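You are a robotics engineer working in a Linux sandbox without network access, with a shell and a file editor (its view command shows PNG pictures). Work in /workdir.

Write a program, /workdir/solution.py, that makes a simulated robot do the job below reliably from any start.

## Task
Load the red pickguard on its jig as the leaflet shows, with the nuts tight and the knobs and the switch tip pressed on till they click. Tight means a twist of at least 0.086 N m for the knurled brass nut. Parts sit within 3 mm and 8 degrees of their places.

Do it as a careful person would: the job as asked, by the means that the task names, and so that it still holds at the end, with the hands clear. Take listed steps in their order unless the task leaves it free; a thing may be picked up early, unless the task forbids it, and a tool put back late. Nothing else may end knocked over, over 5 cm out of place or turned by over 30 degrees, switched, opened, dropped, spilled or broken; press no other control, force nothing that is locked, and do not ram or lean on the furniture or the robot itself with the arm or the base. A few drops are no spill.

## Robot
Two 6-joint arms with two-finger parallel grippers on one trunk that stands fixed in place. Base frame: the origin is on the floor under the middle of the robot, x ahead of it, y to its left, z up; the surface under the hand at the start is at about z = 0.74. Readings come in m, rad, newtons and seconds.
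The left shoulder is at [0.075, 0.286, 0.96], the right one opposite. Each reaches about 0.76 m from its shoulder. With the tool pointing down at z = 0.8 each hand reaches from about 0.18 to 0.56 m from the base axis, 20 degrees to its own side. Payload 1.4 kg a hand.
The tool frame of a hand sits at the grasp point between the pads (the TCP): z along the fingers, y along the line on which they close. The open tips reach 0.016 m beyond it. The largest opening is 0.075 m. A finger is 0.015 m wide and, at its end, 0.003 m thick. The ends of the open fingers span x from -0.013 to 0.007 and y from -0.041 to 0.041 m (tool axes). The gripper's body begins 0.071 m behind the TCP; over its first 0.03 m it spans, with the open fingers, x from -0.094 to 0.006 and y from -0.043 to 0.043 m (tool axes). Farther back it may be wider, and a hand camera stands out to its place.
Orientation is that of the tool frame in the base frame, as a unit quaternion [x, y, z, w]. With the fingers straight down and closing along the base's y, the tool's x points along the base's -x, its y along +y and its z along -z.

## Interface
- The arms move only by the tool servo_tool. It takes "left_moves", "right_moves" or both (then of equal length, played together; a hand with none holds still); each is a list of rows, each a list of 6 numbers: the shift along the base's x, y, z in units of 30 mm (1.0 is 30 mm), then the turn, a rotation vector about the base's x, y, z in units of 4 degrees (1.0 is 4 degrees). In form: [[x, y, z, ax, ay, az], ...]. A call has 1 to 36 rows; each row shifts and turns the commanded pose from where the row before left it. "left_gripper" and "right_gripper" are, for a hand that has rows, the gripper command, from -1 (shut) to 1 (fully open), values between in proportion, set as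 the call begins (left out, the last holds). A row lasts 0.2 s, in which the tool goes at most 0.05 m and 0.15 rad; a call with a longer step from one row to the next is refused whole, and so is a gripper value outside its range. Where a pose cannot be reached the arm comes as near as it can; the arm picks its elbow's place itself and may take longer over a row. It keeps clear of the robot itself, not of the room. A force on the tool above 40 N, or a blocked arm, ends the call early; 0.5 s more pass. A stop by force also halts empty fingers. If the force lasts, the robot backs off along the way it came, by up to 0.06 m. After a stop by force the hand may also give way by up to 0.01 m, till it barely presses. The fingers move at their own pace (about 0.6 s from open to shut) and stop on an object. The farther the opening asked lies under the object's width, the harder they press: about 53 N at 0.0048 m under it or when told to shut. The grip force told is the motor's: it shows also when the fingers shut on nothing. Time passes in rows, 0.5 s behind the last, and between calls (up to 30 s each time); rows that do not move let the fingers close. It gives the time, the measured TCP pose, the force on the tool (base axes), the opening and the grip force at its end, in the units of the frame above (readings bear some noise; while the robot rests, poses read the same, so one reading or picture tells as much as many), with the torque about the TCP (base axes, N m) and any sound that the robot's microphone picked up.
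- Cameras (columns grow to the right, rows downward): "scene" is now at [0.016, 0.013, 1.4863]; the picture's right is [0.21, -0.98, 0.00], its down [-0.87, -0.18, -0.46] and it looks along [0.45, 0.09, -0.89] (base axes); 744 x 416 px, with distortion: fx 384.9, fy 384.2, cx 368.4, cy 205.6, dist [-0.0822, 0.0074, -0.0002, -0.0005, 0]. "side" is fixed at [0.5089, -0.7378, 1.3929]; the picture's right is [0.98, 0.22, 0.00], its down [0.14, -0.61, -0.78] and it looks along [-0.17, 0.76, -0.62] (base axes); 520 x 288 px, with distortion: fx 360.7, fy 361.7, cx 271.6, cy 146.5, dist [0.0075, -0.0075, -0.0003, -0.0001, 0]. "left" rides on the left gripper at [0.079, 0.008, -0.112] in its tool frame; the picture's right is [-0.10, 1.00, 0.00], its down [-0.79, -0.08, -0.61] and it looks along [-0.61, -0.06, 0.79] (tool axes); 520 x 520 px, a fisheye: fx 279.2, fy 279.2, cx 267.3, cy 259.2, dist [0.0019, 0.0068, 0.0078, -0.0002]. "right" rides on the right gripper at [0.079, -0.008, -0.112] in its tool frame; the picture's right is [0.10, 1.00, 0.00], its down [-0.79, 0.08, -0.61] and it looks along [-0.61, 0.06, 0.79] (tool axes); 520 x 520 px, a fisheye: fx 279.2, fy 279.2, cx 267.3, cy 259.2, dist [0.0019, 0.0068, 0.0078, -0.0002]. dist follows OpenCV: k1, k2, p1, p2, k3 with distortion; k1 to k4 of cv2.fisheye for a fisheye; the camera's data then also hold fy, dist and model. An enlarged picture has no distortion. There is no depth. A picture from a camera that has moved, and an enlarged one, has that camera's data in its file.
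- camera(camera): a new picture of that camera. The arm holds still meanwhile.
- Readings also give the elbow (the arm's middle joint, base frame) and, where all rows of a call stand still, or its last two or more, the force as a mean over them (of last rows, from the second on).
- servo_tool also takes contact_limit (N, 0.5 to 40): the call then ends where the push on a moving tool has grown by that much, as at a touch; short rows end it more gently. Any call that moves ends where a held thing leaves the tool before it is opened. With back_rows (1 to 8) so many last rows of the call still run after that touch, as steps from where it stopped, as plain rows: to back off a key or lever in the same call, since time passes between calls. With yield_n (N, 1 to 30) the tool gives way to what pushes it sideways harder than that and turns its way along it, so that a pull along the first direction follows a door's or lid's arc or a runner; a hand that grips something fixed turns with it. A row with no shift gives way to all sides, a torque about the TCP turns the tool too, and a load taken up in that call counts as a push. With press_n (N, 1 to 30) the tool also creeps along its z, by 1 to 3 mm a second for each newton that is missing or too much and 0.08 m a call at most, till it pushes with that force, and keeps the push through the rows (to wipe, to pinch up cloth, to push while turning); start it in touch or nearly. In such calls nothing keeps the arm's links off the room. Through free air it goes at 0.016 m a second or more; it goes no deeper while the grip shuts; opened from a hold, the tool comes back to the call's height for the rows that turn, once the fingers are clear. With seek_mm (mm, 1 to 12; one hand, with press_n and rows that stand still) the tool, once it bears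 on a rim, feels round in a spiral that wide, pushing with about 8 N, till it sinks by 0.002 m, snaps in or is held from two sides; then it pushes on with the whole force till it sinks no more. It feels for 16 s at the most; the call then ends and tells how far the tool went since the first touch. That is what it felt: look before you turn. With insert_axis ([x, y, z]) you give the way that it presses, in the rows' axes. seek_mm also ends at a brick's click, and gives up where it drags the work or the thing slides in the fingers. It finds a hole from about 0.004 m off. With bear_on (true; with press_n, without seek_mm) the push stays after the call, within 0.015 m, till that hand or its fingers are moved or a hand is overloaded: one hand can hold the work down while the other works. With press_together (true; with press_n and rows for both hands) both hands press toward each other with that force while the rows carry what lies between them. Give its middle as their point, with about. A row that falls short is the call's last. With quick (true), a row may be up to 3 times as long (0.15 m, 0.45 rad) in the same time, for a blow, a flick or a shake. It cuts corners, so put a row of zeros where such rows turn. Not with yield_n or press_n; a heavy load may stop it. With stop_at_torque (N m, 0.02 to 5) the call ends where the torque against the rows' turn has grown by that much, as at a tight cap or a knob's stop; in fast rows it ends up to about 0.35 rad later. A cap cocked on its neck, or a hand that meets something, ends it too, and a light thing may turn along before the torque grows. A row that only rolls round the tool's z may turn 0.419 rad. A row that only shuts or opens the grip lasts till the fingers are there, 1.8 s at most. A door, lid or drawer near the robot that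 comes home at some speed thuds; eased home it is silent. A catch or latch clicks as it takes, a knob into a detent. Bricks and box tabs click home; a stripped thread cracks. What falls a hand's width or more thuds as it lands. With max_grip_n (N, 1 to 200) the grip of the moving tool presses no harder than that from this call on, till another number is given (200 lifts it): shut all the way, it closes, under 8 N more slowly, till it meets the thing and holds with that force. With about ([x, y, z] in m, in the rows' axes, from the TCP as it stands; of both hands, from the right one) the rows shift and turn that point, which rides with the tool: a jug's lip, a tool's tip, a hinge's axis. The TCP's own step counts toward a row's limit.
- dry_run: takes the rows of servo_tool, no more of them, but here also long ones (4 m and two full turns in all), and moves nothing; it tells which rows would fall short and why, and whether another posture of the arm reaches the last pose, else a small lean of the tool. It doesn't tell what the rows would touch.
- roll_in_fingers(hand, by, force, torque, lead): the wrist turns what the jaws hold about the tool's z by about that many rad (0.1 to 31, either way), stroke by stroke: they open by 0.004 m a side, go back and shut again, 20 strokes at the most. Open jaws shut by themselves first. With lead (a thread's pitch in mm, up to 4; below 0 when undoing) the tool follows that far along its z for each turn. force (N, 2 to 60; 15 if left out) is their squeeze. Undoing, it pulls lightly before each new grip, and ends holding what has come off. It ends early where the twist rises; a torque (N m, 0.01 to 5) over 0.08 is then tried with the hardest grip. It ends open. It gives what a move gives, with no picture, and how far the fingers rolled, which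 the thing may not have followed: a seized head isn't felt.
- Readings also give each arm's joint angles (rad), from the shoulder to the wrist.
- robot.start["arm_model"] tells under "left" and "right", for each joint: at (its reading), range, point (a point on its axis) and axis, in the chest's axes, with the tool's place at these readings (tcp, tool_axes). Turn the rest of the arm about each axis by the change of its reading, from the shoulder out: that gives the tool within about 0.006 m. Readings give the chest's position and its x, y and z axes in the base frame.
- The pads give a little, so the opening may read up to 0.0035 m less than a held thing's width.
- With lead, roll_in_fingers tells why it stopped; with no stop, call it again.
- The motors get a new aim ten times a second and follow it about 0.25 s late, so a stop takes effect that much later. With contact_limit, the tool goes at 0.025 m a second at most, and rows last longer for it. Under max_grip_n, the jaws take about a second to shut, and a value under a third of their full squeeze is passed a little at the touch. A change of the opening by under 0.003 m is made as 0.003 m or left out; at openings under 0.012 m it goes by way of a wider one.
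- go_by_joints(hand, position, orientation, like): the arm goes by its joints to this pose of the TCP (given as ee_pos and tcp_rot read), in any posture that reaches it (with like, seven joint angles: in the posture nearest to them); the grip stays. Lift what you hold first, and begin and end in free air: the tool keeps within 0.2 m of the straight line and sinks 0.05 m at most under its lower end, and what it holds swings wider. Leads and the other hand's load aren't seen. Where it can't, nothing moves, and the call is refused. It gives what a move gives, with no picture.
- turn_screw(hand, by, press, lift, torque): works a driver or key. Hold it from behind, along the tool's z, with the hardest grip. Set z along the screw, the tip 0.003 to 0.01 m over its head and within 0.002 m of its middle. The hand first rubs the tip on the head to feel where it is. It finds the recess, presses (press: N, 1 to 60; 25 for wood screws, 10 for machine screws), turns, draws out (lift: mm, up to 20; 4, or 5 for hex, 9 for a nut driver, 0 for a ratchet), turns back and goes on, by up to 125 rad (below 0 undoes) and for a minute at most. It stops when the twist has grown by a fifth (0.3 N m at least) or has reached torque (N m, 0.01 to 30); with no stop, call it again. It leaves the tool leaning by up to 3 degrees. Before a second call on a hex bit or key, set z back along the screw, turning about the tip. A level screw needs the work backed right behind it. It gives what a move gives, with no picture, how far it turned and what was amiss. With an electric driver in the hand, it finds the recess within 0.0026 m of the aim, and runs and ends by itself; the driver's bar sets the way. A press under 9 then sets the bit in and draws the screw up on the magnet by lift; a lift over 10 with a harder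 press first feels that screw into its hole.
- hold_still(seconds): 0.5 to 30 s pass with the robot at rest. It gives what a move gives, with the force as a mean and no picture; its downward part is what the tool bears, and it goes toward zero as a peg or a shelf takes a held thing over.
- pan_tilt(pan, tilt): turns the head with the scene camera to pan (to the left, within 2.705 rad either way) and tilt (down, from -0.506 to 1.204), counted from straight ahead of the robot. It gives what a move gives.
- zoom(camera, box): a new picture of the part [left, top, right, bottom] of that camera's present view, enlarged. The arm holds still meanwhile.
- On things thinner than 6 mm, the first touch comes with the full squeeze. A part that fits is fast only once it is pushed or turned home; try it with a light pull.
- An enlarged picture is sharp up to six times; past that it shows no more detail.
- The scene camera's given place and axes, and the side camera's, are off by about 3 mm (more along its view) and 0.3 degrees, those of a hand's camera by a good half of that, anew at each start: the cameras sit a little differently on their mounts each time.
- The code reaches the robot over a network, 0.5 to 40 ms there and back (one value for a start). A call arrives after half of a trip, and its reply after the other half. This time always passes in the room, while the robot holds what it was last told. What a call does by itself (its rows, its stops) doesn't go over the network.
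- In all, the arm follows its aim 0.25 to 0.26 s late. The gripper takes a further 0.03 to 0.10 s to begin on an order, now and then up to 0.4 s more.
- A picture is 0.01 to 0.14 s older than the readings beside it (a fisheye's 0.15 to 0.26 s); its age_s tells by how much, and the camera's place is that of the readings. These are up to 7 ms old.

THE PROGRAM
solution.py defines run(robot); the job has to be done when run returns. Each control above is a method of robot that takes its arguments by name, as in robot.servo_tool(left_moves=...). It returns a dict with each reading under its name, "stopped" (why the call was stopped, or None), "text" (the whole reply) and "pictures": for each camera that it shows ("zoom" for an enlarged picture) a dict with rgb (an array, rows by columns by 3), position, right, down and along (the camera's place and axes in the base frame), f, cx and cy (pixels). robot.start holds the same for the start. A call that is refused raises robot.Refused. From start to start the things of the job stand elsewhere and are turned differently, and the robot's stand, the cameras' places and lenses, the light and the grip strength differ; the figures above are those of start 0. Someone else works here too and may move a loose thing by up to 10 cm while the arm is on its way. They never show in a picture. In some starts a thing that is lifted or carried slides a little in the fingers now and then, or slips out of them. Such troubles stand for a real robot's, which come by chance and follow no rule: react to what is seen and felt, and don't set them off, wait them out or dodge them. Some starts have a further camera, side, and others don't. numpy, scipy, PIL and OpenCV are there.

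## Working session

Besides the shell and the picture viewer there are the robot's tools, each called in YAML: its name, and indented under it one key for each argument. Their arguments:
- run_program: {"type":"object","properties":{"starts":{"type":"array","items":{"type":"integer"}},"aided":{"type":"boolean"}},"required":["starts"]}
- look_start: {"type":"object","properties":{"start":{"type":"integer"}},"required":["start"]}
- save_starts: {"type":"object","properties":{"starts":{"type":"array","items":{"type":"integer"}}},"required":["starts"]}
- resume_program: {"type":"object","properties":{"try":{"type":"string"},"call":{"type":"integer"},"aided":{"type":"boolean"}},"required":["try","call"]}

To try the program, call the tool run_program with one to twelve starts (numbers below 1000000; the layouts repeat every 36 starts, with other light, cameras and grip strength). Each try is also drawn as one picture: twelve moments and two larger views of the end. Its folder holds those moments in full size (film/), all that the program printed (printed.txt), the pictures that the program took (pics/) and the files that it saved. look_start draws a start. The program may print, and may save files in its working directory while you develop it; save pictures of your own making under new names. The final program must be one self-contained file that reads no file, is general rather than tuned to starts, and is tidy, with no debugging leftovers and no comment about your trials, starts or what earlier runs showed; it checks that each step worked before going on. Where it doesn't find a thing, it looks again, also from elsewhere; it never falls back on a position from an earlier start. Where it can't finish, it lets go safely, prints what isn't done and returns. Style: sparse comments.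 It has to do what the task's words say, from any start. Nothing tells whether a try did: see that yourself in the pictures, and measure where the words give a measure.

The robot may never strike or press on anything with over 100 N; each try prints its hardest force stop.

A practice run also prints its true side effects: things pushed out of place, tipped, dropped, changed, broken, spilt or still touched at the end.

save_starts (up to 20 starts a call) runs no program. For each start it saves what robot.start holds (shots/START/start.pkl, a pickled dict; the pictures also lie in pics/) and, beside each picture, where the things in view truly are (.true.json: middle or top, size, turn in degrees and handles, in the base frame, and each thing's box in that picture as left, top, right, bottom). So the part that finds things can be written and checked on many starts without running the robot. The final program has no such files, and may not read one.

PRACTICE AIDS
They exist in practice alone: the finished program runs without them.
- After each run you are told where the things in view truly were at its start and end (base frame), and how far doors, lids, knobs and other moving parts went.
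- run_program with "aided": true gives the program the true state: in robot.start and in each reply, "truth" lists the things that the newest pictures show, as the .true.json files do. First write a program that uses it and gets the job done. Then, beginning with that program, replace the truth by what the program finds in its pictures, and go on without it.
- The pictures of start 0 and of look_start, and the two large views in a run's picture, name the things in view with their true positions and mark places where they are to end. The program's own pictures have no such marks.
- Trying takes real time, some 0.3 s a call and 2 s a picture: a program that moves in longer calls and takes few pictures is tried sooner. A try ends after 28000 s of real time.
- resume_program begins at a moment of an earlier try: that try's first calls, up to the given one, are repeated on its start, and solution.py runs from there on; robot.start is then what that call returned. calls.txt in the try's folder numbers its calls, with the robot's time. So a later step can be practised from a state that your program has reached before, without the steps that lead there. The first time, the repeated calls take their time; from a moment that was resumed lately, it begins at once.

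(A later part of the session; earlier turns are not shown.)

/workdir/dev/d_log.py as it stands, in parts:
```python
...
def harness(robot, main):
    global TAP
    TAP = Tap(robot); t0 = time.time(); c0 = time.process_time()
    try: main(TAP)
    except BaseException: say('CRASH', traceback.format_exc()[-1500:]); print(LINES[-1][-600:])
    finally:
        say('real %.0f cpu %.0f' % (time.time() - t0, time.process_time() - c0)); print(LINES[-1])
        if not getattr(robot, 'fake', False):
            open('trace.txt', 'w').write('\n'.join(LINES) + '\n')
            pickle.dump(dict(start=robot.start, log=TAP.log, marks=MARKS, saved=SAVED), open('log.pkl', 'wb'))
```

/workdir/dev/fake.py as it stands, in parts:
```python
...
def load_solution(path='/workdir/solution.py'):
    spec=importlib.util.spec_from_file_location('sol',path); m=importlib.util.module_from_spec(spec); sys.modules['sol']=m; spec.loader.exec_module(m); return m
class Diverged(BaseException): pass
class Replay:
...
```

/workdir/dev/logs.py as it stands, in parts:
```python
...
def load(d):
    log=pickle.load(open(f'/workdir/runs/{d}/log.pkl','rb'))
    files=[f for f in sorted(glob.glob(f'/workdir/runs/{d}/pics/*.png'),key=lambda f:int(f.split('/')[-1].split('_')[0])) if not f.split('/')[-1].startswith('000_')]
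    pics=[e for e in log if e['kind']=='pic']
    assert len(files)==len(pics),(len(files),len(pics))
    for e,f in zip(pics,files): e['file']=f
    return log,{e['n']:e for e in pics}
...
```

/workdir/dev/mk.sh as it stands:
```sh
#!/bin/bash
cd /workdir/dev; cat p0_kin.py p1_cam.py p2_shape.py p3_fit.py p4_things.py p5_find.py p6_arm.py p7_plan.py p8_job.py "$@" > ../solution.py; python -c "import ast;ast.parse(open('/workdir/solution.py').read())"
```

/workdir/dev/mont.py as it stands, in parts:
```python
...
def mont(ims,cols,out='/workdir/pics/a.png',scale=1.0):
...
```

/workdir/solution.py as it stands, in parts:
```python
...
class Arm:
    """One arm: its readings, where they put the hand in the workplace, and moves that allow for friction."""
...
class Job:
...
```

run_program:
  starts: [6,13]
  aided: true

```text
start 6: the program ran to its end; ended at 646 s after 514 calls; force stops 0; side effects: none; picture: runs/013_start6/film.png
truly, at the start (base frame, m): red pickguard middle [0.422, 0.332, 0.763], turned -90.0 degrees; bare single coil middle [0.538, -0.105, 0.749], turned -90.0 degrees; cream coil cover middle [0.623, -0.239, 0.749], turned -86.0 degrees; new potentiometer middle [0.353, -0.122, 0.758], turned 93.0 degrees; bare single coil middle [0.571, -0.225, 0.749], turned -115.0 degrees; cream coil cover middle [0.487, -0.245, 0.749], turned -109.0 degrees; new potentiometer middle [0.384, -0.293, 0.758], turned 117.0 degrees; bare single coil middle [0.46, -0.121, 0.749], turned 29.0 degrees; cream coil cover middle [0.314, -0.289, 0.749], turned 105.0 degrees; new potentiometer middle [0.281, -0.044, 0.758], turned 49.0 degrees; green blade switch middle [0.216, 0.121, 0.763], turned -69.0 degrees; knurled brass nut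 middle [0.384, -0.215, 0.742], turned -79.0 degrees; chrome dome knob middle [0.418, -0.232, 0.749], turned -14.0 degrees; knurled brass nut middle [0.214, -0.066, 0.742], turned 53.0 degrees; chrome dome knob middle [0.315, -0.181, 0.749], turned -102.0 degrees; knurled brass nut middle [0.433, -0.188, 0.742], turned 137.0 degrees
truly, at the end (base frame, m): red pickguard middle [0.422, 0.332, 0.763], turned -90.0 degrees; bare single coil middle [0.445, 0.12, 0.771], turned -90.0 degrees; cream coil cover middle [0.404, 0.115, 0.779], turned -106.0 degrees; new potentiometer middle [0.34, 0.033, 0.78], turned -89.0 degrees; bare single coil middle [0.386, 0.119, 0.771], turned -100.0 degrees; cream coil cover middle [0.445, 0.12, 0.774], turned -90.0 degrees; new potentiometer middle [0.305, 0.007, 0.78], turned -88.0 degrees; bare single coil middle [0.505, 0.119, 0.771], turned 90.0 degrees; cream coil cover middle [0.504, 0.119, 0.774], turned 90.0 degrees; new potentiometer middle [0.385, 0.042, 0.78], turned -90.0 degrees; green blade switch middle [0.437, 0.027, 0.769], turned 40.0 degrees; knurled brass nut middle [0.384, -0.215, 0.742], turned -79.0 degrees; chrome dome knob middle [0.418, -0.232, 0.749], turned -14.0 degrees; knurled brass nut middle [0.214, -0.066, 0.742], turned 53.0 degrees; chrome dome knob middle [0.315, -0.181, 0.749], turned -102.0 degrees; knurled brass nut middle [0.433, -0.188, 0.742], turned 137.0 degrees
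514 646 real 666 cpu 25

start 13: the program ran to its end; ended at 112 s after 48 calls; force stops 0; side effects: none; picture: runs/013_start13/film.png
truly, at the start (base frame, m): red pickguard middle [0.479, 0.279, 0.763], turned -89.0 degrees; bare single coil middle [0.515, -0.237, 0.749], turned -175.0 degrees; cream coil cover middle [0.657, -0.268, 0.749], turned -106.0 degrees; new potentiometer middle [0.483, -0.138, 0.758], turned -87.0 degrees; bare single coil middle [0.637, -0.345, 0.749], turned -21.0 degrees; cream coil cover middle [0.534, -0.336, 0.749], turned 71.0 degrees; new potentiometer middle [0.284, -0.336, 0.758], turned 28.0 degrees; bare single coil middle [0.286, -0.052, 0.749], turned -142.0 degrees; cream coil cover middle [0.368, -0.162, 0.749], turned 103.0 degrees; new potentiometer middle [0.59, -0.185, 0.758], turned 134.0 degrees; green blade switch middle [0.292, 0.137, 0.763], turned 10.0 degrees; knurled brass nut middle [0.409, -0.16, 0.742], turned 87.0 degrees; chrome dome knob middle [0.38, -0.228, 0.749], turned -25.0 degrees; knurled brass nut middle [0.446, -0.255, 0.742], turned 36.0 degrees; chrome dome knob middle [0.406, -0.276, 0.749], turned -35.0 degrees; knurled brass nut middle [0.543, -0.174, 0.742], turned -7.0 degrees
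truly, at the end (base frame, m): red pickguard middle [0.479, 0.279, 0.763], turned -89.0 degrees; bare single coil middle [0.515, -0.237, 0.749], turned -175.0 degrees; cream coil cover middle [0.657, -0.268, 0.749], turned -106.0 degrees; new potentiometer middle [0.483, -0.138, 0.758], turned -87.0 degrees; bare single coil middle [0.637, -0.345, 0.749], turned -21.0 degrees; cream coil cover middle [0.534, -0.336, 0.749], turned 71.0 degrees; new potentiometer middle [0.284, -0.336, 0.758], turned 28.0 degrees; bare single coil middle [0.286, -0.052, 0.749], turned -142.0 degrees; cream coil cover middle [0.368, -0.162, 0.749], turned 103.0 degrees; new potentiometer middle [0.59, -0.185, 0.758], turned 134.0 degrees; green blade switch middle [0.292, 0.137, 0.763], turned 10.0 degrees; knurled brass nut middle [0.409, -0.16, 0.742], turned 87.0 degrees; chrome dome knob middle [0.38, -0.228, 0.749], turned -25.0 degrees; knurled brass nut middle [0.446, -0.255, 0.742], turned 36.0 degrees; chrome dome knob middle [0.406, -0.276, 0.749], turned -35.0 degrees; chrome dome knob middle [0.342, -0.344, 0.749], turned 163.0 degrees
48 112 CRASH Traceback (most recent call last):
  File "solution.py", line 1343, in harness
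    try: main(TAP)
         ~~~~^^^^^
  File "solution.py", line 1377, in main
    job=Job(robot); job.prepare()
                    ~~~~~~~~~~~^^
  File "solution.py", line 1271, in prepare
    self.calibrate(arm)
    ~~~~~~~~~~~~~~^^^^^
  File "solution.py", line 1076, in calibrate
    raise Failed("the %s hand's camera can't make out the jig" % arm.side)
<run_path>.Failed: the right hand's camera can't make out the jig

48 112 real 95 cpu 12
```

```bash
cd /workdir && cat runs/013_start13/trace.txt | cut -c1-200 | head -60; echo; head -150 runs/013_start6/trace.txt | cut -c1-190
```

```text
cat: runs/013_start13/trace.txt: No such file or directory
head: cannot open 'runs/013_start6/trace.txt' for reading: No such file or directory
```

View /workdir/runs/013_start6/film.png

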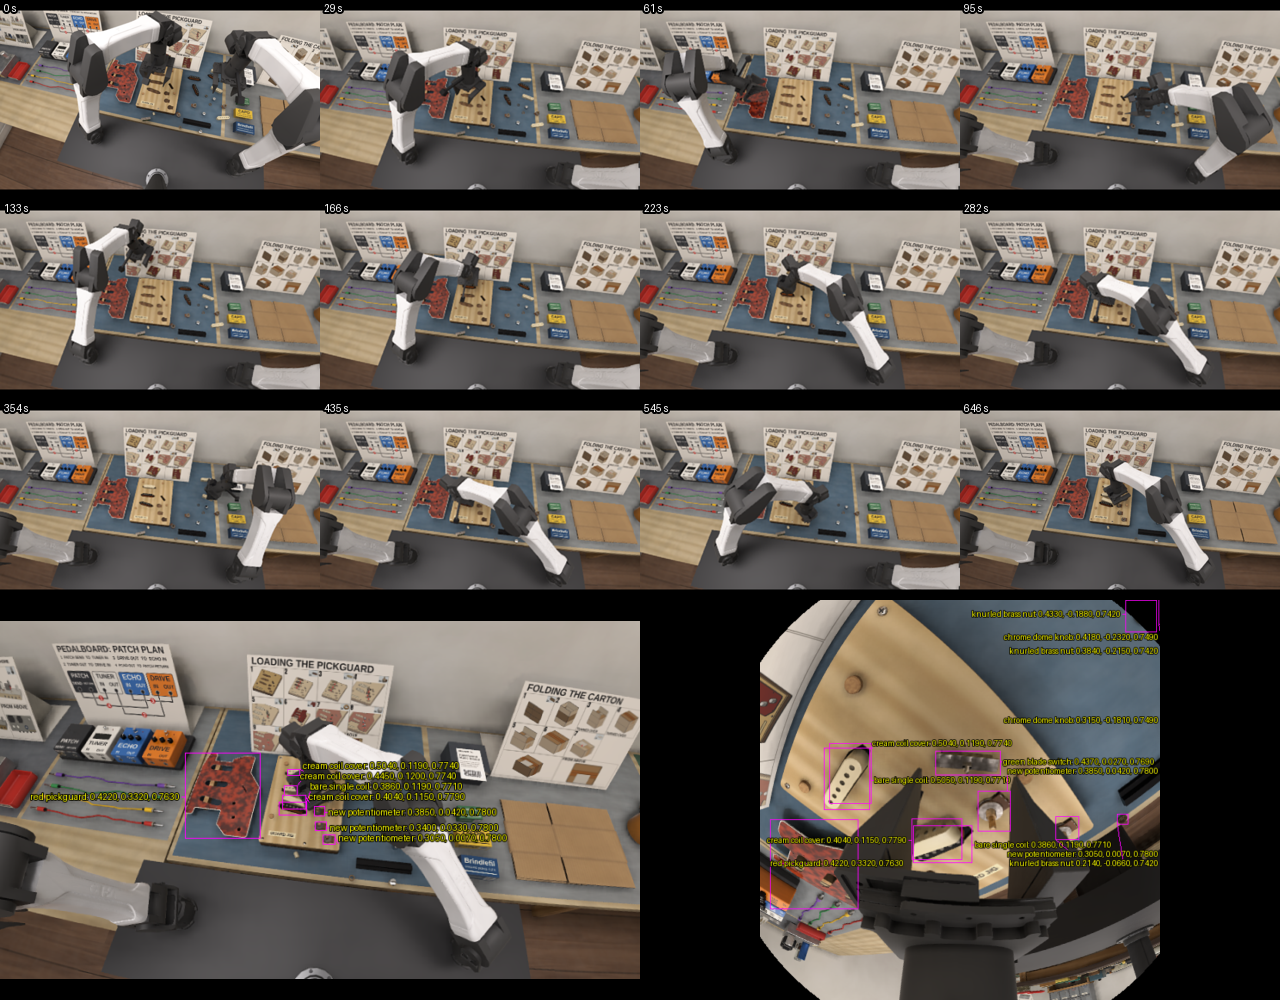

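```bash
cd /workdir && ls -la runs/013_start6 runs/013_start13; ls runs/013_start6/pics | wc -l; ls runs/012_start0; cat dev/x_base.py | tail -20; ls -la
```

```text
runs/013_start13:
total 1536
drwxr-xr-x  4 agent agent    4096 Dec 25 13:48 .
drwxr-xr-x 26 agent agent    4096 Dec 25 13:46 ..
-rw-r--r--  1 agent agent     891 Jan  1  1970 calls.txt
drwxr-xr-x  2 agent agent    4096 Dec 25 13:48 film
-rw-r--r--  1 agent agent 1476344 Jan  1  1970 film.png
drwxr-xr-x  2 agent agent    4096 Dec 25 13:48 pics
-rw-r--r--  1 agent agent     541 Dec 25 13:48 printed.txt
-rw-r--r--  1 agent agent   66134 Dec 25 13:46 solution.py

runs/013_start6:
total 1580
drwxr-xr-x  4 agent agent    4096 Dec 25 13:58 .
drwxr-xr-x 26 agent agent    4096 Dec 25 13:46 ..
-rw-r--r--  1 agent agent   11064 Jan  1  1970 calls.txt
drwxr-xr-x  2 agent agent    4096 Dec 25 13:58 film
-rw-r--r--  1 agent agent 1504969 Jan  1  1970 film.png
drwxr-xr-x  2 agent agent   12288 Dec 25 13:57 pics
-rw-r--r--  1 agent agent      24 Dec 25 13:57 printed.txt
-rw-r--r--  1 agent agent   66134 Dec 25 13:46 solution.py
212
calls.txt
dry.pkl
film
film.png
log.pkl
pics
printed.txt
solution.py
            a={k+'_moves':s.rows(k,(p+[p[-1]]*n)[:n][i:i+36]) for k,p in paths.items()}
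            s.last=s.robot.servo_tool(**a,**kw); s.n+=1
            s.log.append(dict(n=s.n,kind='move',cmd=dict(s.cmd),r={k:v for k,v in s.last.items() if k not in('pictures',)}))
            for k in s.last:
                if 'reach' in k or k=='stopped' and s.last[k]: print(s.n,k,s.last[k])
        return s.last
    def go(s,k,T,**kw):
        q=ik(k,T)
        if joint_margin(q)<0.0: print('unreachable',T[:3,3],q); return False
        s.play({k:s.jpath(k,q)},**kw); return True
    def pic(s,cam,box=None):
        r=s.robot.camera(camera=cam) if box is None else s.robot.zoom(camera=cam,box=[float(b) for b in box]); s.n+=1
        p=list(r['pictures'].values())[0]
        s.log.append(dict(n=s.n,kind='pic',cam=cam,box=box,data={k:v for k,v in p.items() if k!='rgb'},tool={k:s.read(k) for k in SIDES},truth=r.get('truth')))
        return p
    def head(s,pan,tilt):
        s.last=s.robot.pan_tilt(pan=pan,tilt=tilt); s.n+=1
    def save(s):
        pickle.dump(s.log,open('log.pkl','wb'))
PARK={'left':np.array([1.2,-0.6,2.25,1.4,0,0]),'right':np.array([-1.2,-0.6,2.25,1.4,0,0])}
total 96
drwxr-xr-x  7 agent agent  4096 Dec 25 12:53 .
drwxr-xr-x 22 root  root   4096 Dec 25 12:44 ..
drwxr-xr-x  2 agent agent  4096 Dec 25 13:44 dev
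drwxr-xr-x  2 agent agent  4096 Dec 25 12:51 pics
drwxr-xr-x 26 agent agent  4096 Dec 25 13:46 runs
drwxr-xr-x 20 agent agent  4096 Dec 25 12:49 shots
-rw-r--r--  1 agent agent 66134 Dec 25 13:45 solution.py
drwxr-xr-x  3 agent agent  4096 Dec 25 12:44 start0
```

```bash
cd /workdir/dev && sed -i "s/if not getattr(robot, 'fake', False):/if type(robot).__name__ != 'Replay':/" d_log.py && cat mont.py && cat ../runs/013_start13/calls.txt | tr '\n' ';' && python - <<'E'
import glob,cv2
from mont import mont
fs=sorted(glob.glob('/workdir/runs/013_start13/pics/*zoom.png'))[2:]
print(len(fs))
mont([cv2.resize(cv2.imread(f),(260,260),interpolation=cv2.INTER_AREA) for f in fs],6,'/workdir/pics/a.png')
E
```

```text
import cv2,numpy as np,sys
def mont(ims,cols,out='/workdir/pics/a.png',scale=1.0):
    ims=[cv2.imread(i) if isinstance(i,str) else i for i in ims]
    ims=[cv2.resize(i,None,fx=scale,fy=scale,interpolation=cv2.INTER_AREA if scale<1 else cv2.INTER_CUBIC) if scale!=1 else i for i in ims]
    h=max(i.shape[0] for i in ims); w=max(i.shape[1] for i in ims)
    rows=(len(ims)+cols-1)//cols
    M=np.zeros((rows*h,cols*w,3),np.uint8)
    for k,i in enumerate(ims):
        if i.ndim==2: i=cv2.cvtColor(i,cv2.COLOR_GRAY2BGR)
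        M[k//cols*h:k//cols*h+i.shape[0],k%cols*w:k%cols*w+i.shape[1]]=i
    cv2.imwrite(out,M)
if __name__=='__main__':
    import glob
    d=sys.argv[1]; cols=int(sys.argv[2]); sc=float(sys.argv[3])
    ims=[]
    for n in sys.argv[4:]:
        for f in sorted(glob.glob(f'/workdir/runs/{d}/pics/{int(n):03d}_*.png')):
            im=cv2.imread(f); cv2.putText(im,n,(4,22),0,0.8,(0,255,255),2); ims.append(im)
    mont(ims,cols,scale=sc)
1 2.5 s go_by_joints;2 4.3 s servo_tool;3 6.2 s go_by_joints;4 13.2 s servo_tool;5 14.3 s pan_tilt;6 14.3 s camera;7 14.6 s zoom;8 14.6 s zoom;9 17.2 s go_by_joints;10 20.1 s servo_tool;11 21.8 s go_by_joints;12 27.5 s servo_tool;13 27.5 s zoom;14 31.9 s servo_tool;15 31.9 s zoom;16 34.5 s servo_tool;17 34.5 s zoom;18 38.1 s servo_tool;19 38.1 s zoom;20 44.6 s servo_tool;21 44.6 s zoom;22 49.9 s servo_tool;23 49.9 s zoom;24 52.8 s servo_tool;25 52.8 s zoom;26 57.7 s servo_tool;27 57.7 s zoom;28 67.2 s servo_tool;29 69.9 s servo_tool;30 77.5 s servo_tool;31 77.5 s zoom;32 80.5 s servo_tool;33 80.5 s zoom;34 85.7 s servo_tool;35 85.7 s zoom;36 88.5 s servo_tool;37 88.5 s zoom;38 91.6 s servo_tool;39 91.6 s zoom;40 95.3 s servo_tool;41 95.3 s zoom;42 103.8 s servo_tool;43 104.6 s servo_tool;44 104.6 s zoom;45 108.0 s servo_tool;46 108.0 s zoom;47 111.5 s servo_tool;48 111.5 s zoom;17
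```

View /workdir/pics/a.png

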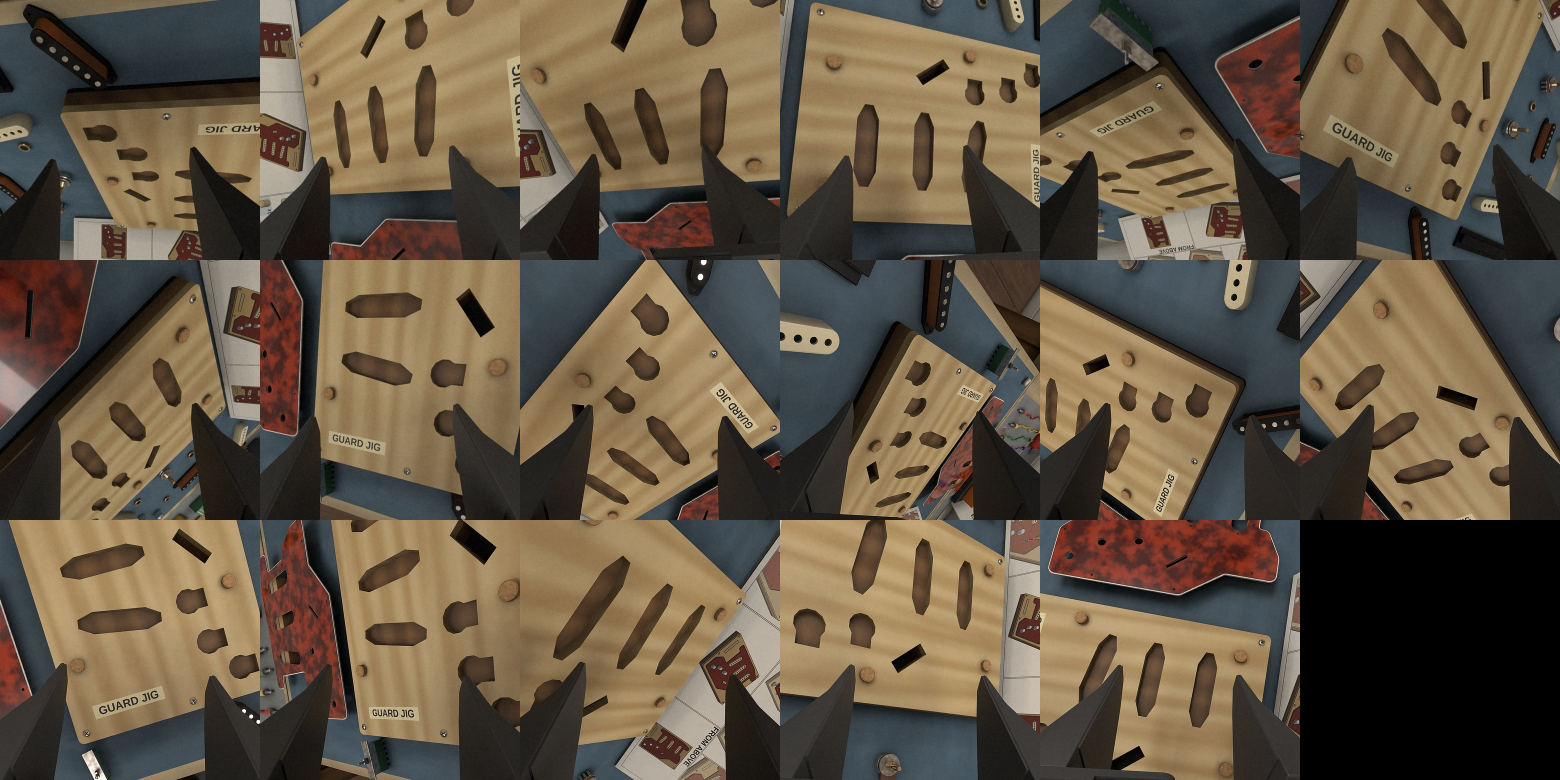

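```bash
cd /workdir/dev && ./mk.sh d_log.py d_x1.py
```

```text
(no output)
```

run_program:
  starts: [6,13,1,3]
  aided: true

```text
start 6: the program ran to its end; ended at 173 s after 92 calls; force stops 0; side effects: guard coil2 is still touched; picture: runs/014_start6/film.png
truly, at the start (base frame, m): red pickguard middle [0.422, 0.332, 0.763], turned -90.0 degrees; bare single coil middle [0.538, -0.105, 0.749], turned -90.0 degrees; cream coil cover middle [0.623, -0.239, 0.749], turned -86.0 degrees; new potentiometer middle [0.353, -0.122, 0.758], turned 93.0 degrees; bare single coil middle [0.571, -0.225, 0.749], turned -115.0 degrees; cream coil cover middle [0.487, -0.245, 0.749], turned -109.0 degrees; new potentiometer middle [0.384, -0.293, 0.758], turned 117.0 degrees; bare single coil middle [0.46, -0.121, 0.749], turned 29.0 degrees; cream coil cover middle [0.314, -0.289, 0.749], turned 105.0 degrees; new potentiometer middle [0.281, -0.044, 0.758], turned 49.0 degrees; green blade switch middle [0.216, 0.121, 0.763], turned -69.0 degrees; knurled brass nut middle [0.384, -0.215, 0.742], turned -79.0 degrees; chrome dome knob middle [0.418, -0.232, 0.749], turned -14.0 degrees; knurled brass nut middle [0.214, -0.066, 0.742], turned 53.0 degrees; chrome dome knob middle [0.315, -0.181, 0.749], turned -102.0 degrees; knurled brass nut middle [0.433, -0.188, 0.742], turned 137.0 degrees
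truly, at the end (base frame, m): red pickguard middle [0.422, 0.332, 0.763], turned -90.0 degrees; bare single coil middle [0.538, -0.105, 0.749], turned -90.0 degrees; cream coil cover middle [0.623, -0.239, 0.749], turned -86.0 degrees; new potentiometer middle [0.353, -0.122, 0.758], turned 93.0 degrees; bare single coil middle [0.571, -0.225, 0.749], turned -115.0 degrees; cream coil cover middle [0.487, -0.245, 0.749], turned -109.0 degrees; new potentiometer middle [0.384, -0.293, 0.758], turned 117.0 degrees; bare single coil middle [0.504, 0.119, 0.779], turned 91.0 degrees; cream coil cover middle [0.314, -0.289, 0.749], turned 105.0 degrees; new potentiometer middle [0.281, -0.044, 0.758], turned 49.0 degrees; green blade switch middle [0.216, 0.121, 0.763], turned -69.0 degrees; knurled brass nut middle [0.384, -0.215, 0.742], turned -79.0 degrees; chrome dome knob middle [0.418, -0.232, 0.749], turned -14.0 degrees; knurled brass nut middle [0.214, -0.066, 0.742], turned 53.0 degrees; chrome dome knob middle [0.315, -0.181, 0.749], turned -102.0 degrees; knurled brass nut middle [0.433, -0.188, 0.742], turned 137.0 degrees
the jig can't be made out
92 173 real 144 cpu 15

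start 13: the program ran to its end; ended at 112 s after 48 calls; force stops 0; side effects: none; picture: runs/014_start13/film.png
truly, at the start (base frame, m): red pickguard middle [0.479, 0.279, 0.763], turned -89.0 degrees; bare single coil middle [0.515, -0.237, 0.749], turned -175.0 degrees; cream coil cover middle [0.657, -0.268, 0.749], turned -106.0 degrees; new potentiometer middle [0.483, -0.138, 0.758], turned -87.0 degrees; bare single coil middle [0.637, -0.345, 0.749], turned -21.0 degrees; cream coil cover middle [0.534, -0.336, 0.749], turned 71.0 degrees; new potentiometer middle [0.284, -0.336, 0.758], turned 28.0 degrees; bare single coil middle [0.286, -0.052, 0.749], turned -142.0 degrees; cream coil cover middle [0.368, -0.162, 0.749], turned 103.0 degrees; new potentiometer middle [0.59, -0.185, 0.758], turned 134.0 degrees; green blade switch middle [0.292, 0.137, 0.763], turned 10.0 degrees; knurled brass nut middle [0.409, -0.16, 0.742], turned 87.0 degrees; chrome dome knob middle [0.38, -0.228, 0.749], turned -25.0 degrees; knurled brass nut middle [0.446, -0.255, 0.742], turned 36.0 degrees; chrome dome knob middle [0.406, -0.276, 0.749], turned -35.0 degrees; knurled brass nut middle [0.543, -0.174, 0.742], turned -7.0 degrees
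truly, at the end (base frame, m): red pickguard middle [0.479, 0.279, 0.763], turned -89.0 degrees; bare single coil middle [0.515, -0.237, 0.749], turned -175.0 degrees; cream coil cover middle [0.657, -0.268, 0.749], turned -106.0 degrees; new potentiometer middle [0.483, -0.138, 0.758], turned -87.0 degrees; bare single coil middle [0.637, -0.345, 0.749], turned -21.0 degrees; cream coil cover middle [0.534, -0.336, 0.749], turned 71.0 degrees; new potentiometer middle [0.284, -0.336, 0.758], turned 28.0 degrees; bare single coil middle [0.286, -0.052, 0.749], turned -142.0 degrees; cream coil cover middle [0.368, -0.162, 0.749], turned 103.0 degrees; new potentiometer middle [0.59, -0.185, 0.758], turned 134.0 degrees; green blade switch middle [0.292, 0.137, 0.763], turned 10.0 degrees; knurled brass nut middle [0.409, -0.16, 0.742], turned 87.0 degrees; chrome dome knob middle [0.38, -0.228, 0.749], turned -25.0 degrees; knurled brass nut middle [0.446, -0.255, 0.742], turned 36.0 degrees; chrome dome knob middle [0.406, -0.276, 0.749], turned -35.0 degrees; chrome dome knob middle [0.342, -0.344, 0.749], turned 163.0 degrees
48 112 CRASH Traceback (most recent call last):
  File "solution.py", line 1343, in harness
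    try: main(TAP)
         ~~~~^^^^^
  File "solution.py", line 1377, in main
    job=Job(robot); job.prepare()
                    ~~~~~~~~~~~^^
  File "solution.py", line 1271, in prepare
    self.calibrate(arm)
    ~~~~~~~~~~~~~~^^^^^
  File "solution.py", line 1076, in calibrate
    raise Failed("the %s hand's camera can't make out the jig" % arm.side)
<run_path>.Failed: the right hand's camera can't make out the jig

48 112 real 94 cpu 13

start 1: the program ran to its end; ended at 235 s after 155 calls; force stops 0; side effects: none; picture: runs/014_start1/film.png
truly, at the start (base frame, m): red pickguard middle [0.422, 0.382, 0.763], turned -90.0 degrees; bare single coil middle [0.55, -0.064, 0.749], turned -103.0 degrees; cream coil cover middle [0.369, -0.038, 0.749], turned -79.0 degrees; new potentiometer middle [0.487, -0.099, 0.758], turned 79.0 degrees; bare single coil middle [0.633, -0.134, 0.749], turned -113.0 degrees; cream coil cover middle [0.531, -0.196, 0.749], turned -96.0 degrees; new potentiometer middle [0.226, 0.188, 0.758], turned 21.0 degrees; bare single coil middle [0.414, -0.043, 0.749], turned -86.0 degrees; cream coil cover middle [0.335, -0.174, 0.749], turned 104.0 degrees; new potentiometer middle [0.244, 0.058, 0.758], turned -98.0 degrees; green blade switch middle [0.236, 0.428, 0.763], turned 55.0 degrees; knurled brass nut middle [0.281, -0.168, 0.756], turned 115.0 degrees; chrome dome knob middle [0.28, -0.229, 0.749], turned -93.0 degrees; knurled brass nut middle [0.449, -0.142, 0.742], turned -27.0 degrees; chrome dome knob middle [0.235, -0.225, 0.749], turned 170.0 degrees; knurled brass nut middle [0.237, -0.003, 0.742], turned -95.0 degrees
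truly, at the end (base frame, m): red pickguard middle [0.422, 0.382, 0.763], turned -90.0 degrees; bare single coil middle [0.444, 0.169, 0.771], turned -90.0 degrees; cream coil cover middle [0.369, -0.038, 0.749], turned -79.0 degrees; new potentiometer middle [0.487, -0.099, 0.758], turned 79.0 degrees; bare single coil middle [0.633, -0.134, 0.749], turned -113.0 degrees; cream coil cover middle [0.531, -0.196, 0.749], turned -96.0 degrees; new potentiometer middle [0.226, 0.188, 0.758], turned 21.0 degrees; bare single coil middle [0.504, 0.169, 0.771], turned -90.0 degrees; cream coil cover middle [0.335, -0.174, 0.749], turned 104.0 degrees; new potentiometer middle [0.244, 0.058, 0.758], turned -98.0 degrees; green blade switch middle [0.236, 0.428, 0.763], turned 55.0 degrees; knurled brass nut middle [0.281, -0.168, 0.756], turned 115.0 degrees; chrome dome knob middle [0.28, -0.229, 0.749], turned -93.0 degrees; knurled brass nut middle [0.449, -0.142, 0.742], turned -27.0 degrees; chrome dome knob middle [0.235, -0.225, 0.749], turned 170.0 degrees; knurled brass nut middle [0.237, -0.003, 0.742], turned -95.0 degrees
the coil is out of reach
155 235 real 202 cpu 17

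start 3: the program ran to its end; ended at 113 s after 51 calls; force stops 0; side effects: none; picture: runs/014_start3/film.png
truly, at the start (base frame, m): red pickguard middle [0.471, 0.296, 0.763], turned -86.0 degrees; bare single coil middle [0.594, -0.142, 0.749], turned -96.0 degrees; cream coil cover middle [0.569, -0.278, 0.749], turned 89.0 degrees; new potentiometer middle [0.62, -0.217, 0.758], turned 160.0 degrees; bare single coil middle [0.536, -0.153, 0.749], turned -75.0 degrees; cream coil cover middle [0.62, -0.338, 0.749], turned 117.0 degrees; new potentiometer middle [0.438, -0.181, 0.758], turned -170.0 degrees; bare single coil middle [0.674, -0.241, 0.749], turned -88.0 degrees; cream coil cover middle [0.51, -0.282, 0.749], turned -72.0 degrees; new potentiometer middle [0.274, -0.041, 0.758], turned -34.0 degrees; green blade switch middle [0.287, 0.372, 0.763], turned 126.0 degrees; knurled brass nut middle [0.344, -0.091, 0.742], turned 167.0 degrees; chrome dome knob middle [0.42, -0.253, 0.749], turned 99.0 degrees; chrome dome knob middle [0.345, -0.306, 0.749], turned -103.0 degrees; knurled brass nut middle [0.432, -0.107, 0.742], turned 127.0 degrees; chrome dome knob middle [0.288, -0.322, 0.749], turned 77.0 degrees
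truly, at the end (base frame, m): red pickguard middle [0.471, 0.296, 0.763], turned -86.0 degrees; bare single coil middle [0.594, -0.142, 0.749], turned -96.0 degrees; cream coil cover middle [0.569, -0.278, 0.749], turned 89.0 degrees; new potentiometer middle [0.62, -0.217, 0.758], turned 160.0 degrees; bare single coil middle [0.536, -0.153, 0.749], turned -75.0 degrees; cream coil cover middle [0.62, -0.338, 0.749], turned 117.0 degrees; new potentiometer middle [0.438, -0.181, 0.758], turned -170.0 degrees; bare single coil middle [0.674, -0.241, 0.749], turned -88.0 degrees; cream coil cover middle [0.51, -0.282, 0.749], turned -72.0 degrees; new potentiometer middle [0.274, -0.041, 0.758], turned -34.0 degrees; green blade switch middle [0.287, 0.372, 0.763], turned 126.0 degrees; knurled brass nut middle [0.344, -0.091, 0.742], turned 167.0 degrees; chrome dome knob middle [0.42, -0.253, 0.749], turned 99.0 degrees; chrome dome knob middle [0.345, -0.306, 0.749], turned -103.0 degrees; knurled brass nut middle [0.432, -0.107, 0.742], turned 127.0 degrees; chrome dome knob middle [0.288, -0.322, 0.749], turned 77.0 degrees
51 113 CRASH Traceback (most recent call last):
  File "solution.py", line 1343, in harness
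    try: main(TAP)
         ~~~~^^^^^
  File "solution.py", line 1377, in main
    job=Job(robot); job.prepare()
                    ~~~~~~~~~~~^^
  File "solution.py", line 1271, in prepare
    self.calibrate(arm)
    ~~~~~~~~~~~~~~^^^^^
  File "solution.py", line 1076, in calibrate
    raise Failed("the %s hand's camera can't make out the jig" % arm.side)
<run_path>.Failed: the right hand's camera can't make out the jig

51 113 real 95 cpu 13
```

```bash
cd /workdir && grep -v '!' runs/014_start13/trace.txt | cut -c1-200 | head -42; echo; grep -v '!' runs/014_start3/trace.txt | cut -c1-190 | sed -n 20,44p; echo; cat runs/014_start6/trace.txt | cut -c1-190 | sed -n '36,200p'
```

```text
8 14    fit find_jig sup 0.85 n 870 [-1.9, -2.1, 0.8] [-0.0, 0.2, 0.0]
8 14 jig [469.1, 37.9, 769.0] [0.0, 0.0, 0.8] [-0.0, 0.2, 0.0] 16
13 28    fit fit_mounted sup 0.74 n 334 [4.4, -4.8, 7.2] [-2.7, 0.1, 4.6]
13 28    calibrate (0) 0.53 
15 32    fit fit_mounted sup 0.82 n 388 [0.3, 3.6, -7.3] [0.7, 0.7, 0.5]
15 32    calibrate (0) 0.39 
17 35    fit fit_mounted sup 0.82 n 306 [-0.0, -1.0, -1.2] [0.2, 0.2, -0.0]
17 35    calibrate (0) 0.44 
19 39    fit fit_mounted sup 0.83 n 423 [-0.2, -0.7, -1.1] [0.4, 0.1, -0.1]
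19 39    calibrate (0) 0.47 
21 46    fit fit_mounted sup 0.76 n 438 [0.4, -0.2, -0.2] [0.0, -0.0, -0.1]
21 46    calibrate (0) 0.45 
23 51    fit fit_mounted sup 0.81 n 390 [-1.1, -0.2, -1.3] [-0.1, 0.1, -0.1]
23 51    calibrate (0) 0.54 
25 54    fit fit_mounted sup 0.83 n 431 [0.5, -0.7, 0.2] [-0.1, -0.3, 0.0]
25 54    calibrate (0) 0.61 
27 59    fit fit_mounted sup 0.81 n 341 [-0.2, 0.7, 0.2] [0.2, 0.2, -0.0]
27 59    calibrate (0) 0.61 [3, 1, 9, 11, -21, -84, 1, 1, -2, 5, -15, 0, 1, 0, 1, -1, 1, 0, 0, 1, 1, 8, 3, 0]
31 78    fit fit_mounted sup 0.86 n 403 [2.7, -10.4, -5.0] [-1.7, 1.5, 0.4]
31 78    calibrate (0) 0.67 
33 81    fit fit_mounted sup 0.85 n 483 [-0.3, 1.5, -2.1] [-0.7, 1.1, 0.2]
33 81    calibrate (0) 0.35 
35 86    fit fit_mounted sup 0.85 n 397 [-0.1, 1.4, 0.1] [0.5, 0.1, 0.2]
35 86    calibrate (0) 0.41 
37 89    fit fit_mounted sup 0.85 n 401 [0.3, -2.5, -1.1] [-0.1, -0.2, -0.1]
37 89    calibrate (0) 0.48 
39 92    fit fit_mounted sup 0.84 n 392 [0.0, 0.7, -0.2] [0.2, -0.1, 0.1]
39 92    calibrate (0) 0.49 
41 96    fit fit_mounted sup 0.85 n 371 [-0.6, -0.2, -0.9] [-0.1, 0.1, 0.0]
41 96    calibrate (0) 0.49 
44 105    fit fit_mounted sup 0.77 n 343 [0.4, -0.4, 0.3] [0.0, -0.1, 0.0]
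44 105    calibrate (0) 0.49 
46 108    fit fit_mounted sup 0.82 n 404 [0.6, -0.1, 0.5] [0.0, -0.1, -0.1]
46 108    calibrate (0) 0.53 [-5, 5, -2, -31, 16, -2, -12, 2, -1, -2, -19, -1, 1, 0, -3, -3, 1, 0, 0, 1, 1, 6, 12, 0]
48 112    fit fit_mounted sup 0.86 n 271 [-11.1, -3.3, -11.6] [-0.8, 2.4, 0.1]
48 112    calibrate (0) 4.99 [-6, -8, 6, -31, 17, -1, -10, 4, -2, -6, -14, -1, 1, 0, -3, -3, 1, 0, 0, 0, 1, 4, 10, 0]
48 112 CRASH Traceback (most recent call last):
  File "solution.py", line 1343, in harness
    try: main(TAP)
         ~~~~^^^^^
  File "solution.py", line 1377, in main
    job=Job(robot); job.prepare()

29 58    calibrate (0) 0.67 [-5, -3, 0, 41, 7, 42, 10, -5, -4, 4, -17, -1, -1, 0, 1, -2, -2, 0, 0, 1, 1, 11, 11, 0]
34 79    fit fit_mounted sup 0.81 n 413 [-6.9, 0.6, -3.5] [-0.6, 2.9, -0.2]
34 79    calibrate (0) 2.21 
36 82    fit fit_mounted sup 0.78 n 477 [1.8, 3.3, 4.3] [0.1, 1.6, -0.0]
36 82    calibrate (0) 0.38 
38 87    fit fit_mounted sup 0.79 n 400 [0.1, -1.0, -1.4] [0.3, 0.2, 0.1]
38 87    calibrate (0) 0.28 
40 91    fit fit_mounted sup 0.82 n 431 [0.3, -1.3, 0.3] [-0.2, 0.1, -0.0]
40 91    calibrate (0) 0.31 
42 94    fit fit_mounted sup 0.79 n 406 [0.8, -0.9, -0.2] [-0.0, -0.3, -0.1]
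42 94    calibrate (0) 0.42 
44 97    fit fit_mounted sup 0.81 n 362 [-0.4, -0.2, -0.6] [0.0, 0.2, 0.0]
44 97    calibrate (0) 0.43 
47 106    fit fit_mounted sup 0.73 n 334 [-0.6, 0.3, -0.3] [-0.1, 0.1, 0.0]
47 106    calibrate (0) 0.44 
49 110    fit fit_mounted sup 0.77 n 402 [0.6, -0.1, 0.3] [0.0, 0.0, -0.0]
49 110    calibrate (0) 0.45 [1, -6, -1, -33, -15, 3, -10, -5, -2, -3, -10, 0, -1, -2, 0, 0, 0, 1, 0, 1, 1, 7, 12, 0]
51 113    fit fit_mounted sup 0.80 n 294 [-11.0, -3.4, -12.9] [-0.3, 2.3, -0.0]
51 113    calibrate (0) 5.04 [0, -16, 8, -35, -14, 5, -9, -3, -2, -7, -5, 0, -1, -2, 0, 0, 0, 1, 0, 0, 1, 5, 10, 0]
51 113 CRASH Traceback (most recent call last):
  File "solution.py", line 1343, in harness
    try: main(TAP)
         ~~~~^^^^^
  File "solution.py", line 1377, in main
    job=Job(robot); job.prepare()

45 112    calibrate (0) 0.77 [5, 7, 0, -25, -32, 29, -4, 9, -1, -6, -23, 1, -1, 0, 4, 4, 1, 0, 0, 1, 1, 6, 10, 0]
47 116    fit fit_mounted sup 0.81 n 424 [0.2, -0.7, 0.5] [-0.1, -0.4, -0.1]
47 116    calibrate (0) 0.83 [6, 12, -1, -25, -32, 28, -4, 8, 0, -3, -25, 1, -1, 0, 4, 4, 1, 0, 0, 1, 1, 8, 14, 0]
47 116 STEP coil (82, 34, 90)
47 116 PICK coil left [459.9, -121.0, 740.0] w 65.8 lean 32 final
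52 139    fit see_loose sup 0.56 n 238 [1.7, -2.6, -2.1] [-0.1, -0.1, -0.6]
53 140    move (1) [-1.5, 0.4, -0.4] [0.1, 0.3, 0.2]
57 143    settle (4) [0.5, -0.5, 0.6] [-0.1, -0.0, 0.3]
58 143    fit see_loose sup 0.58 n 240 [-0.0, -0.4, -0.1] [-0.1, -0.0, -0.0]
63 147    settle (5) [0.3, 0.1, -0.2] [0.1, -0.1, 0.1]
64 148    move (1) [-0.6, 0.1, -0.8] [-0.2, -0.0, -0.1]
65 150    move (1) [-0.5, 0.8, -3.8] [0.4, 0.3, 0.0]
67 151    settle (2) [-0.6, 0.4, -0.2] [0.2, 0.2, -0.1]
68 152    grip (1) 63.5
69 154    move (1) [-1.4, 1.1, -5.5] [0.5, 0.4, -0.0]
70 154    fit see_held sup 0.57 n 212 [-0.4, -0.1, 1.0] [-1.1, -0.7, 0.1]
72 160    move (1) [-1.5, 0.5, -2.8] [0.1, 0.3, -0.0]
73 160    fit fit_mounted sup 0.60 n 152 [1.2, 1.3, 0.4] [0.0, -0.1, 0.2]
73 160    fit see_held sup 0.58 n 215 [-1.0, -0.5, -0.5] [-0.0, -0.7, -0.2]
73 160    sight (1) part-point [-3.9, -1.2, 3.3]
74 161    move (1) [-3.3, -0.3, -2.9] [-0.0, 0.5, -0.2]
77 163    settle (3) [-0.9, 0.0, -0.1] [0.1, 0.3, -0.1]
79 164    take_aim (2) err 0.1 drag [-0.9, -0.9, -0.8, -2.0, -0.1, -0.0] bias [-0.2, -3.5, -6.7, -0.4, -0.6, 0.2]
80 164    fit fit_mounted sup 0.69 n 154 [-0.5, -0.9, 0.2] [0.1, -0.1, -0.1]
80 164    fit see_held sup 0.57 n 214 [-0.1, 0.0, 0.5] [-0.1, -0.2, -0.3]
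80 164    sight (1) part-point [1.7, 0.3, 3.9]
82 166    take_aim (2) err 0.1 drag [-0.9, -0.9, -0.8, -1.9, -1.4, -0.7] bias [-0.2, -3.5, -6.7, -1.5, 0.7, -0.5]
83 168    descend (1) depth 3.1 at [-0.5, 0.2, -3.1] [-0.4, 0.5, 0.1]
84 168    fit fit_mounted sup 0.64 n 154 [-0.5, -0.0, -2.4] [0.0, 0.1, 0.0]
84 168    fit see_held sup 0.62 n 174 [-0.1, -0.0, 0.0] [-0.0, -0.1, -0.0]
84 168    sight (1) part-point [-0.1, 0.2, -0.7]
85 169    move (1) [0.9, -0.1, 1.1] [0.1, 0.1, 0.1]
87 171    settle (2) [-0.6, -0.2, -0.7] [-0.1, 0.2, 0.0]
91 173    take_aim (4) err 0.2 drag [-1.6, 0.6, -0.2, -1.6, 0.1, -0.4] bias [-0.7, -5.1, -3.7, -1.3, 3.2, -0.9]
92 173    fit fit_mounted sup 0.18 n 152 [-0.5, -0.3, 2.7] [-0.1, -0.0, -0.0]
92 173 FAILED the jig can't be made out
92 173 real 144 cpu 15
```

```bash
cd /workdir/dev && grep '!' ../runs/014_start13/trace.txt | head; python - <<'E'
import pickle,numpy as np
np.set_printoptions(precision=4,suppress=True,linewidth=200)
d=pickle.load(open('../runs/014_start13/log.pkl','rb'))
for i in (44,45,46,47):
    n,kw,r=d['log'][i]
    print(i+1,n,{k:(v if k!='right_moves' else np.array(v)[-4:]) for k,v in kw.items()})
    print({k:v for k,v in r.items() if k not in('text',) and not k.startswith('left')})
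E
python fake.py 014_start6 4 400 73 80 84 92
```

```text
2 4 ! servo_tool left hand out of reach, approached as far as the arm can: row 6 (row 6: joint 4 at its end (1 is at the shoulder); short by 0.031 m and 0.087 rad)
10 20 ! servo_tool left hand out of reach, approached as far as the arm can: row 11 (row 11: the arm would meet the robot's body; short by 0.006 m and 0.017 rad)
45 servo_tool {'right_moves': array([[-0.0065, -0.6243,  0.2117,  1.3885,  0.5534, -0.1358],
       [-0.0303, -0.4475,  0.1828,  0.9931,  0.3286, -0.0947],
       [-0.0196, -0.1946,  0.0865,  0.4302,  0.1257, -0.0405],
       [ 0.    ,  0.    ,  0.    ,  0.    ,  0.    ,  0.    ]]), 'right_gripper': 1.0}
{'stopped': None, 'time': 108.5, 'right_ee_pos': [0.4419, -0.0758, 0.8707], 'right_tcp_rot': [0.586, 0.705, 0.386, -0.102], 'right_ft_force': [1.7, 0.0, 0.1], 'right_moment': [-0.01, -0.01, 0.03], 'right_width': 0.0749, 'right_grip_force': 0.1, 'right_joint angles': [0.232, 0.447, 0.0, 2.152, -0.044, 0.958, 1.808], 'right_elbow': [0.191, -0.269, 1.1981], "right joints allow a turn about the tool's z of": [0.175, -4.014], 'chest position': [-0.0001, 0.0, 0.9599], 'chest axes': [[1.0, 0.0, 0.0], [0.0, 1.0, 0.0], [0.0, 0.0, 1.0]], 'head pan, tilt': [0.119, 1.051], 'pictures': {}}
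46 zoom {'camera': 'right', 'box': [np.float64(143.42371917596643), np.float64(94.08137533947301), np.float64(379.75961552026627), np.float64(330.41727168377287)]}
{'stopped': None, '1.81 times; it has an f, cx and cy of its own': '', 'pictures': {'zoom': {'position': array([ 0.3777, -0.0912,  0.9913]), 'right': array([0.8717, 0.0876, 0.4822]), 'down': array([ 0.1112, -0.9936, -0.0205]), 'along': array([ 0.4773,  0.0715, -0.8758]), 'f': 504.3, 'cx': 274.1, 'cy': 372.0, 'age_s': 0.247}}}
47 servo_tool {'right_moves': array([[-0.0805,  0.3787, -0.0685, -0.0492,  1.0224,  0.1767],
       [-0.1535,  0.2278, -0.0497, -0.048 ,  0.7139,  0.1143],
       [-0.0902,  0.0873, -0.0215, -0.024 ,  0.3054,  0.0466],
       [ 0.    ,  0.    ,  0.    ,  0.    ,  0.    ,  0.    ]]), 'right_gripper': 1.0}
{'stopped': None, 'time': 112.0, 'right_ee_pos': [0.5237, 0.0418, 0.8587], 'right_tcp_rot': [0.631, 0.674, 0.188, -0.334], 'right_ft_force': [-0.4, 1.0, 0.6], 'right_moment': [-0.01, 0.02, -0.03], 'right_width': 0.0749, 'right_grip_force': 0.1, 'right_joint angles': [0.379, 1.367, 0.0, 0.421, 1.283, 0.789, 1.913], 'right_elbow': [0.319, -0.197, 1.014], "right joints allow a turn about the tool's z of": [0.0, 0.0], 'chest position': [-0.0001, 0.0, 0.9599], 'chest axes': [[1.0, 0.0, 0.0], [0.0, 1.0, 0.0], [0.0, 0.0, 1.0]], 'head pan, tilt': [0.119, 1.051], 'pictures': {}}
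48 zoom {'camera': 'right', 'box': [np.float64(135.4352356469135), np.float64(82.03909402063147), np.float64(394.9965353131415), np.float64(341.6003936868595)]}
{'stopped': None, '1.58 times; it has an f, cx and cy of its own': '', 'pictures': {'zoom': {'position': array([0.542 , 0.0226, 0.994 ]), 'right': array([ 0.9743,  0.2022, -0.0986]), 'down': array([ 0.1899, -0.9743, -0.1212]), 'along': array([-0.1207,  0.0993, -0.9877]), 'f': 442.4, 'cx': 264.8, 'cy': 364.9, 'age_s': 0.224}}}
```

View /workdir/pics/a.png

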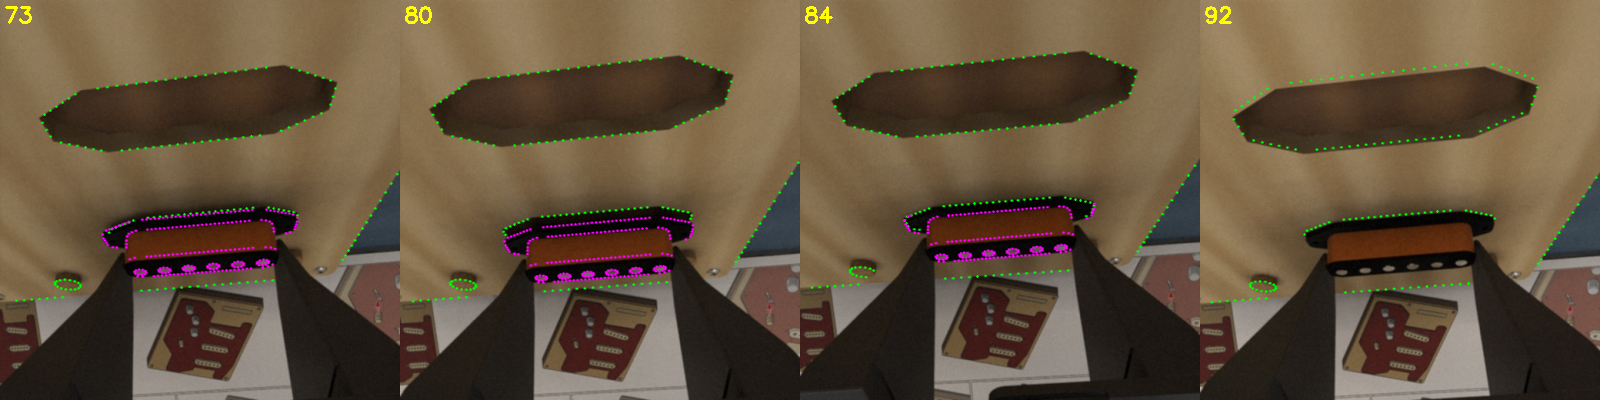

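```bash
cd /workdir/dev && cat > t8.py <<'E'
from fake import *
out={}
for run in ('014_start13','014_start3','014_start6','014_start1'):
    m=load_solution(f'/workdir/runs/{run}/solution.py')
    S={}
    old=m.Arm.calibrate
    def cal(s,sightings): S[s.side]=(s,list(sightings)); return old(s,sightings)
    m.Arm.calibrate=cal
    def stop(*a): raise Diverged()
    m.Job.do=stop
    m.run(Replay(run))
    for side,(arm,ss) in S.items():
        out[run,side]=[dict(q=v.q,play=v.play,mount=v.mount,seen=seen,anchor=anchor,weight=w) for v,seen,anchor,w in ss]
pickle.dump(out,open('sight.pkl','wb'))
E
python t8.py 2>&1 | tail -3; cat > t9.py <<'E'
from fake import *
m=load_solution(); np.set_printoptions(precision=2,suppress=True,linewidth=200)
D=pickle.load(open('sight.pkl','rb'))
for k,ss in D.items():
    print(k,'q3',np.array([s['q'][2] for s in ss]),'q2',np.array([s['q'][1] for s in ss]))
E
python t9.py
```

```text
fake.Diverged

49 115 real 12 cpu 12
('014_start13', 'left') q3 [2.04 2.45 1.62 1.1  2.46 2.68 2.11 1.2 ] q2 [ 0.24  0.19  0.58  1.02 -0.15 -0.14  0.28  0.82]
('014_start13', 'right') q3 [1.01 1.63 2.09 1.53 1.01 2.46 1.84 2.15 0.42] q2 [0.81 0.66 0.2  0.53 0.86 0.26 0.52 0.45 1.37]
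('014_start3', 'left') q3 [0.93 2.02 2.45 1.62 1.13 2.68 2.14 1.64 1.17] q2 [ 0.89  0.26  0.19  0.57  1.01 -0.14  0.25  0.55  0.84]
('014_start3', 'right') q3 [1.07 1.65 2.1  1.34 1.54 2.47 1.85 2.16 0.42] q2 [0.77 0.65 0.19 0.88 0.52 0.24 0.51 0.45 1.37]
('014_start6', 'left') q3 [1.52 1.17 2.41 2.86 1.8  2.8  2.52 1.97 1.25] q2 [ 0.46  0.87  0.16 -0.34  0.54 -0.35 -0.13  0.44  0.81]
('014_start6', 'right') q3 [0.7  1.7  1.77 1.86 2.18 0.81 0.76 1.89 2.48] q2 [1.04 0.49 0.51 0.34 0.27 0.98 1.02 0.56 0.19]
('014_start1', 'left') q3 [1.69 1.67 2.12 2.57 2.79 1.56 0.84 1.74 2.79] q2 [ 0.35  0.6   0.13  0.03 -0.23  0.77  1.02  0.6  -0.18]
('014_start1', 'right') q3 [0.7  1.71 1.16 2.34 0.8  1.71 0.97 1.19 2.42] q2 [1.08 0.55 0.82 0.29 1.12 0.64 0.96 0.81 0.26]
```

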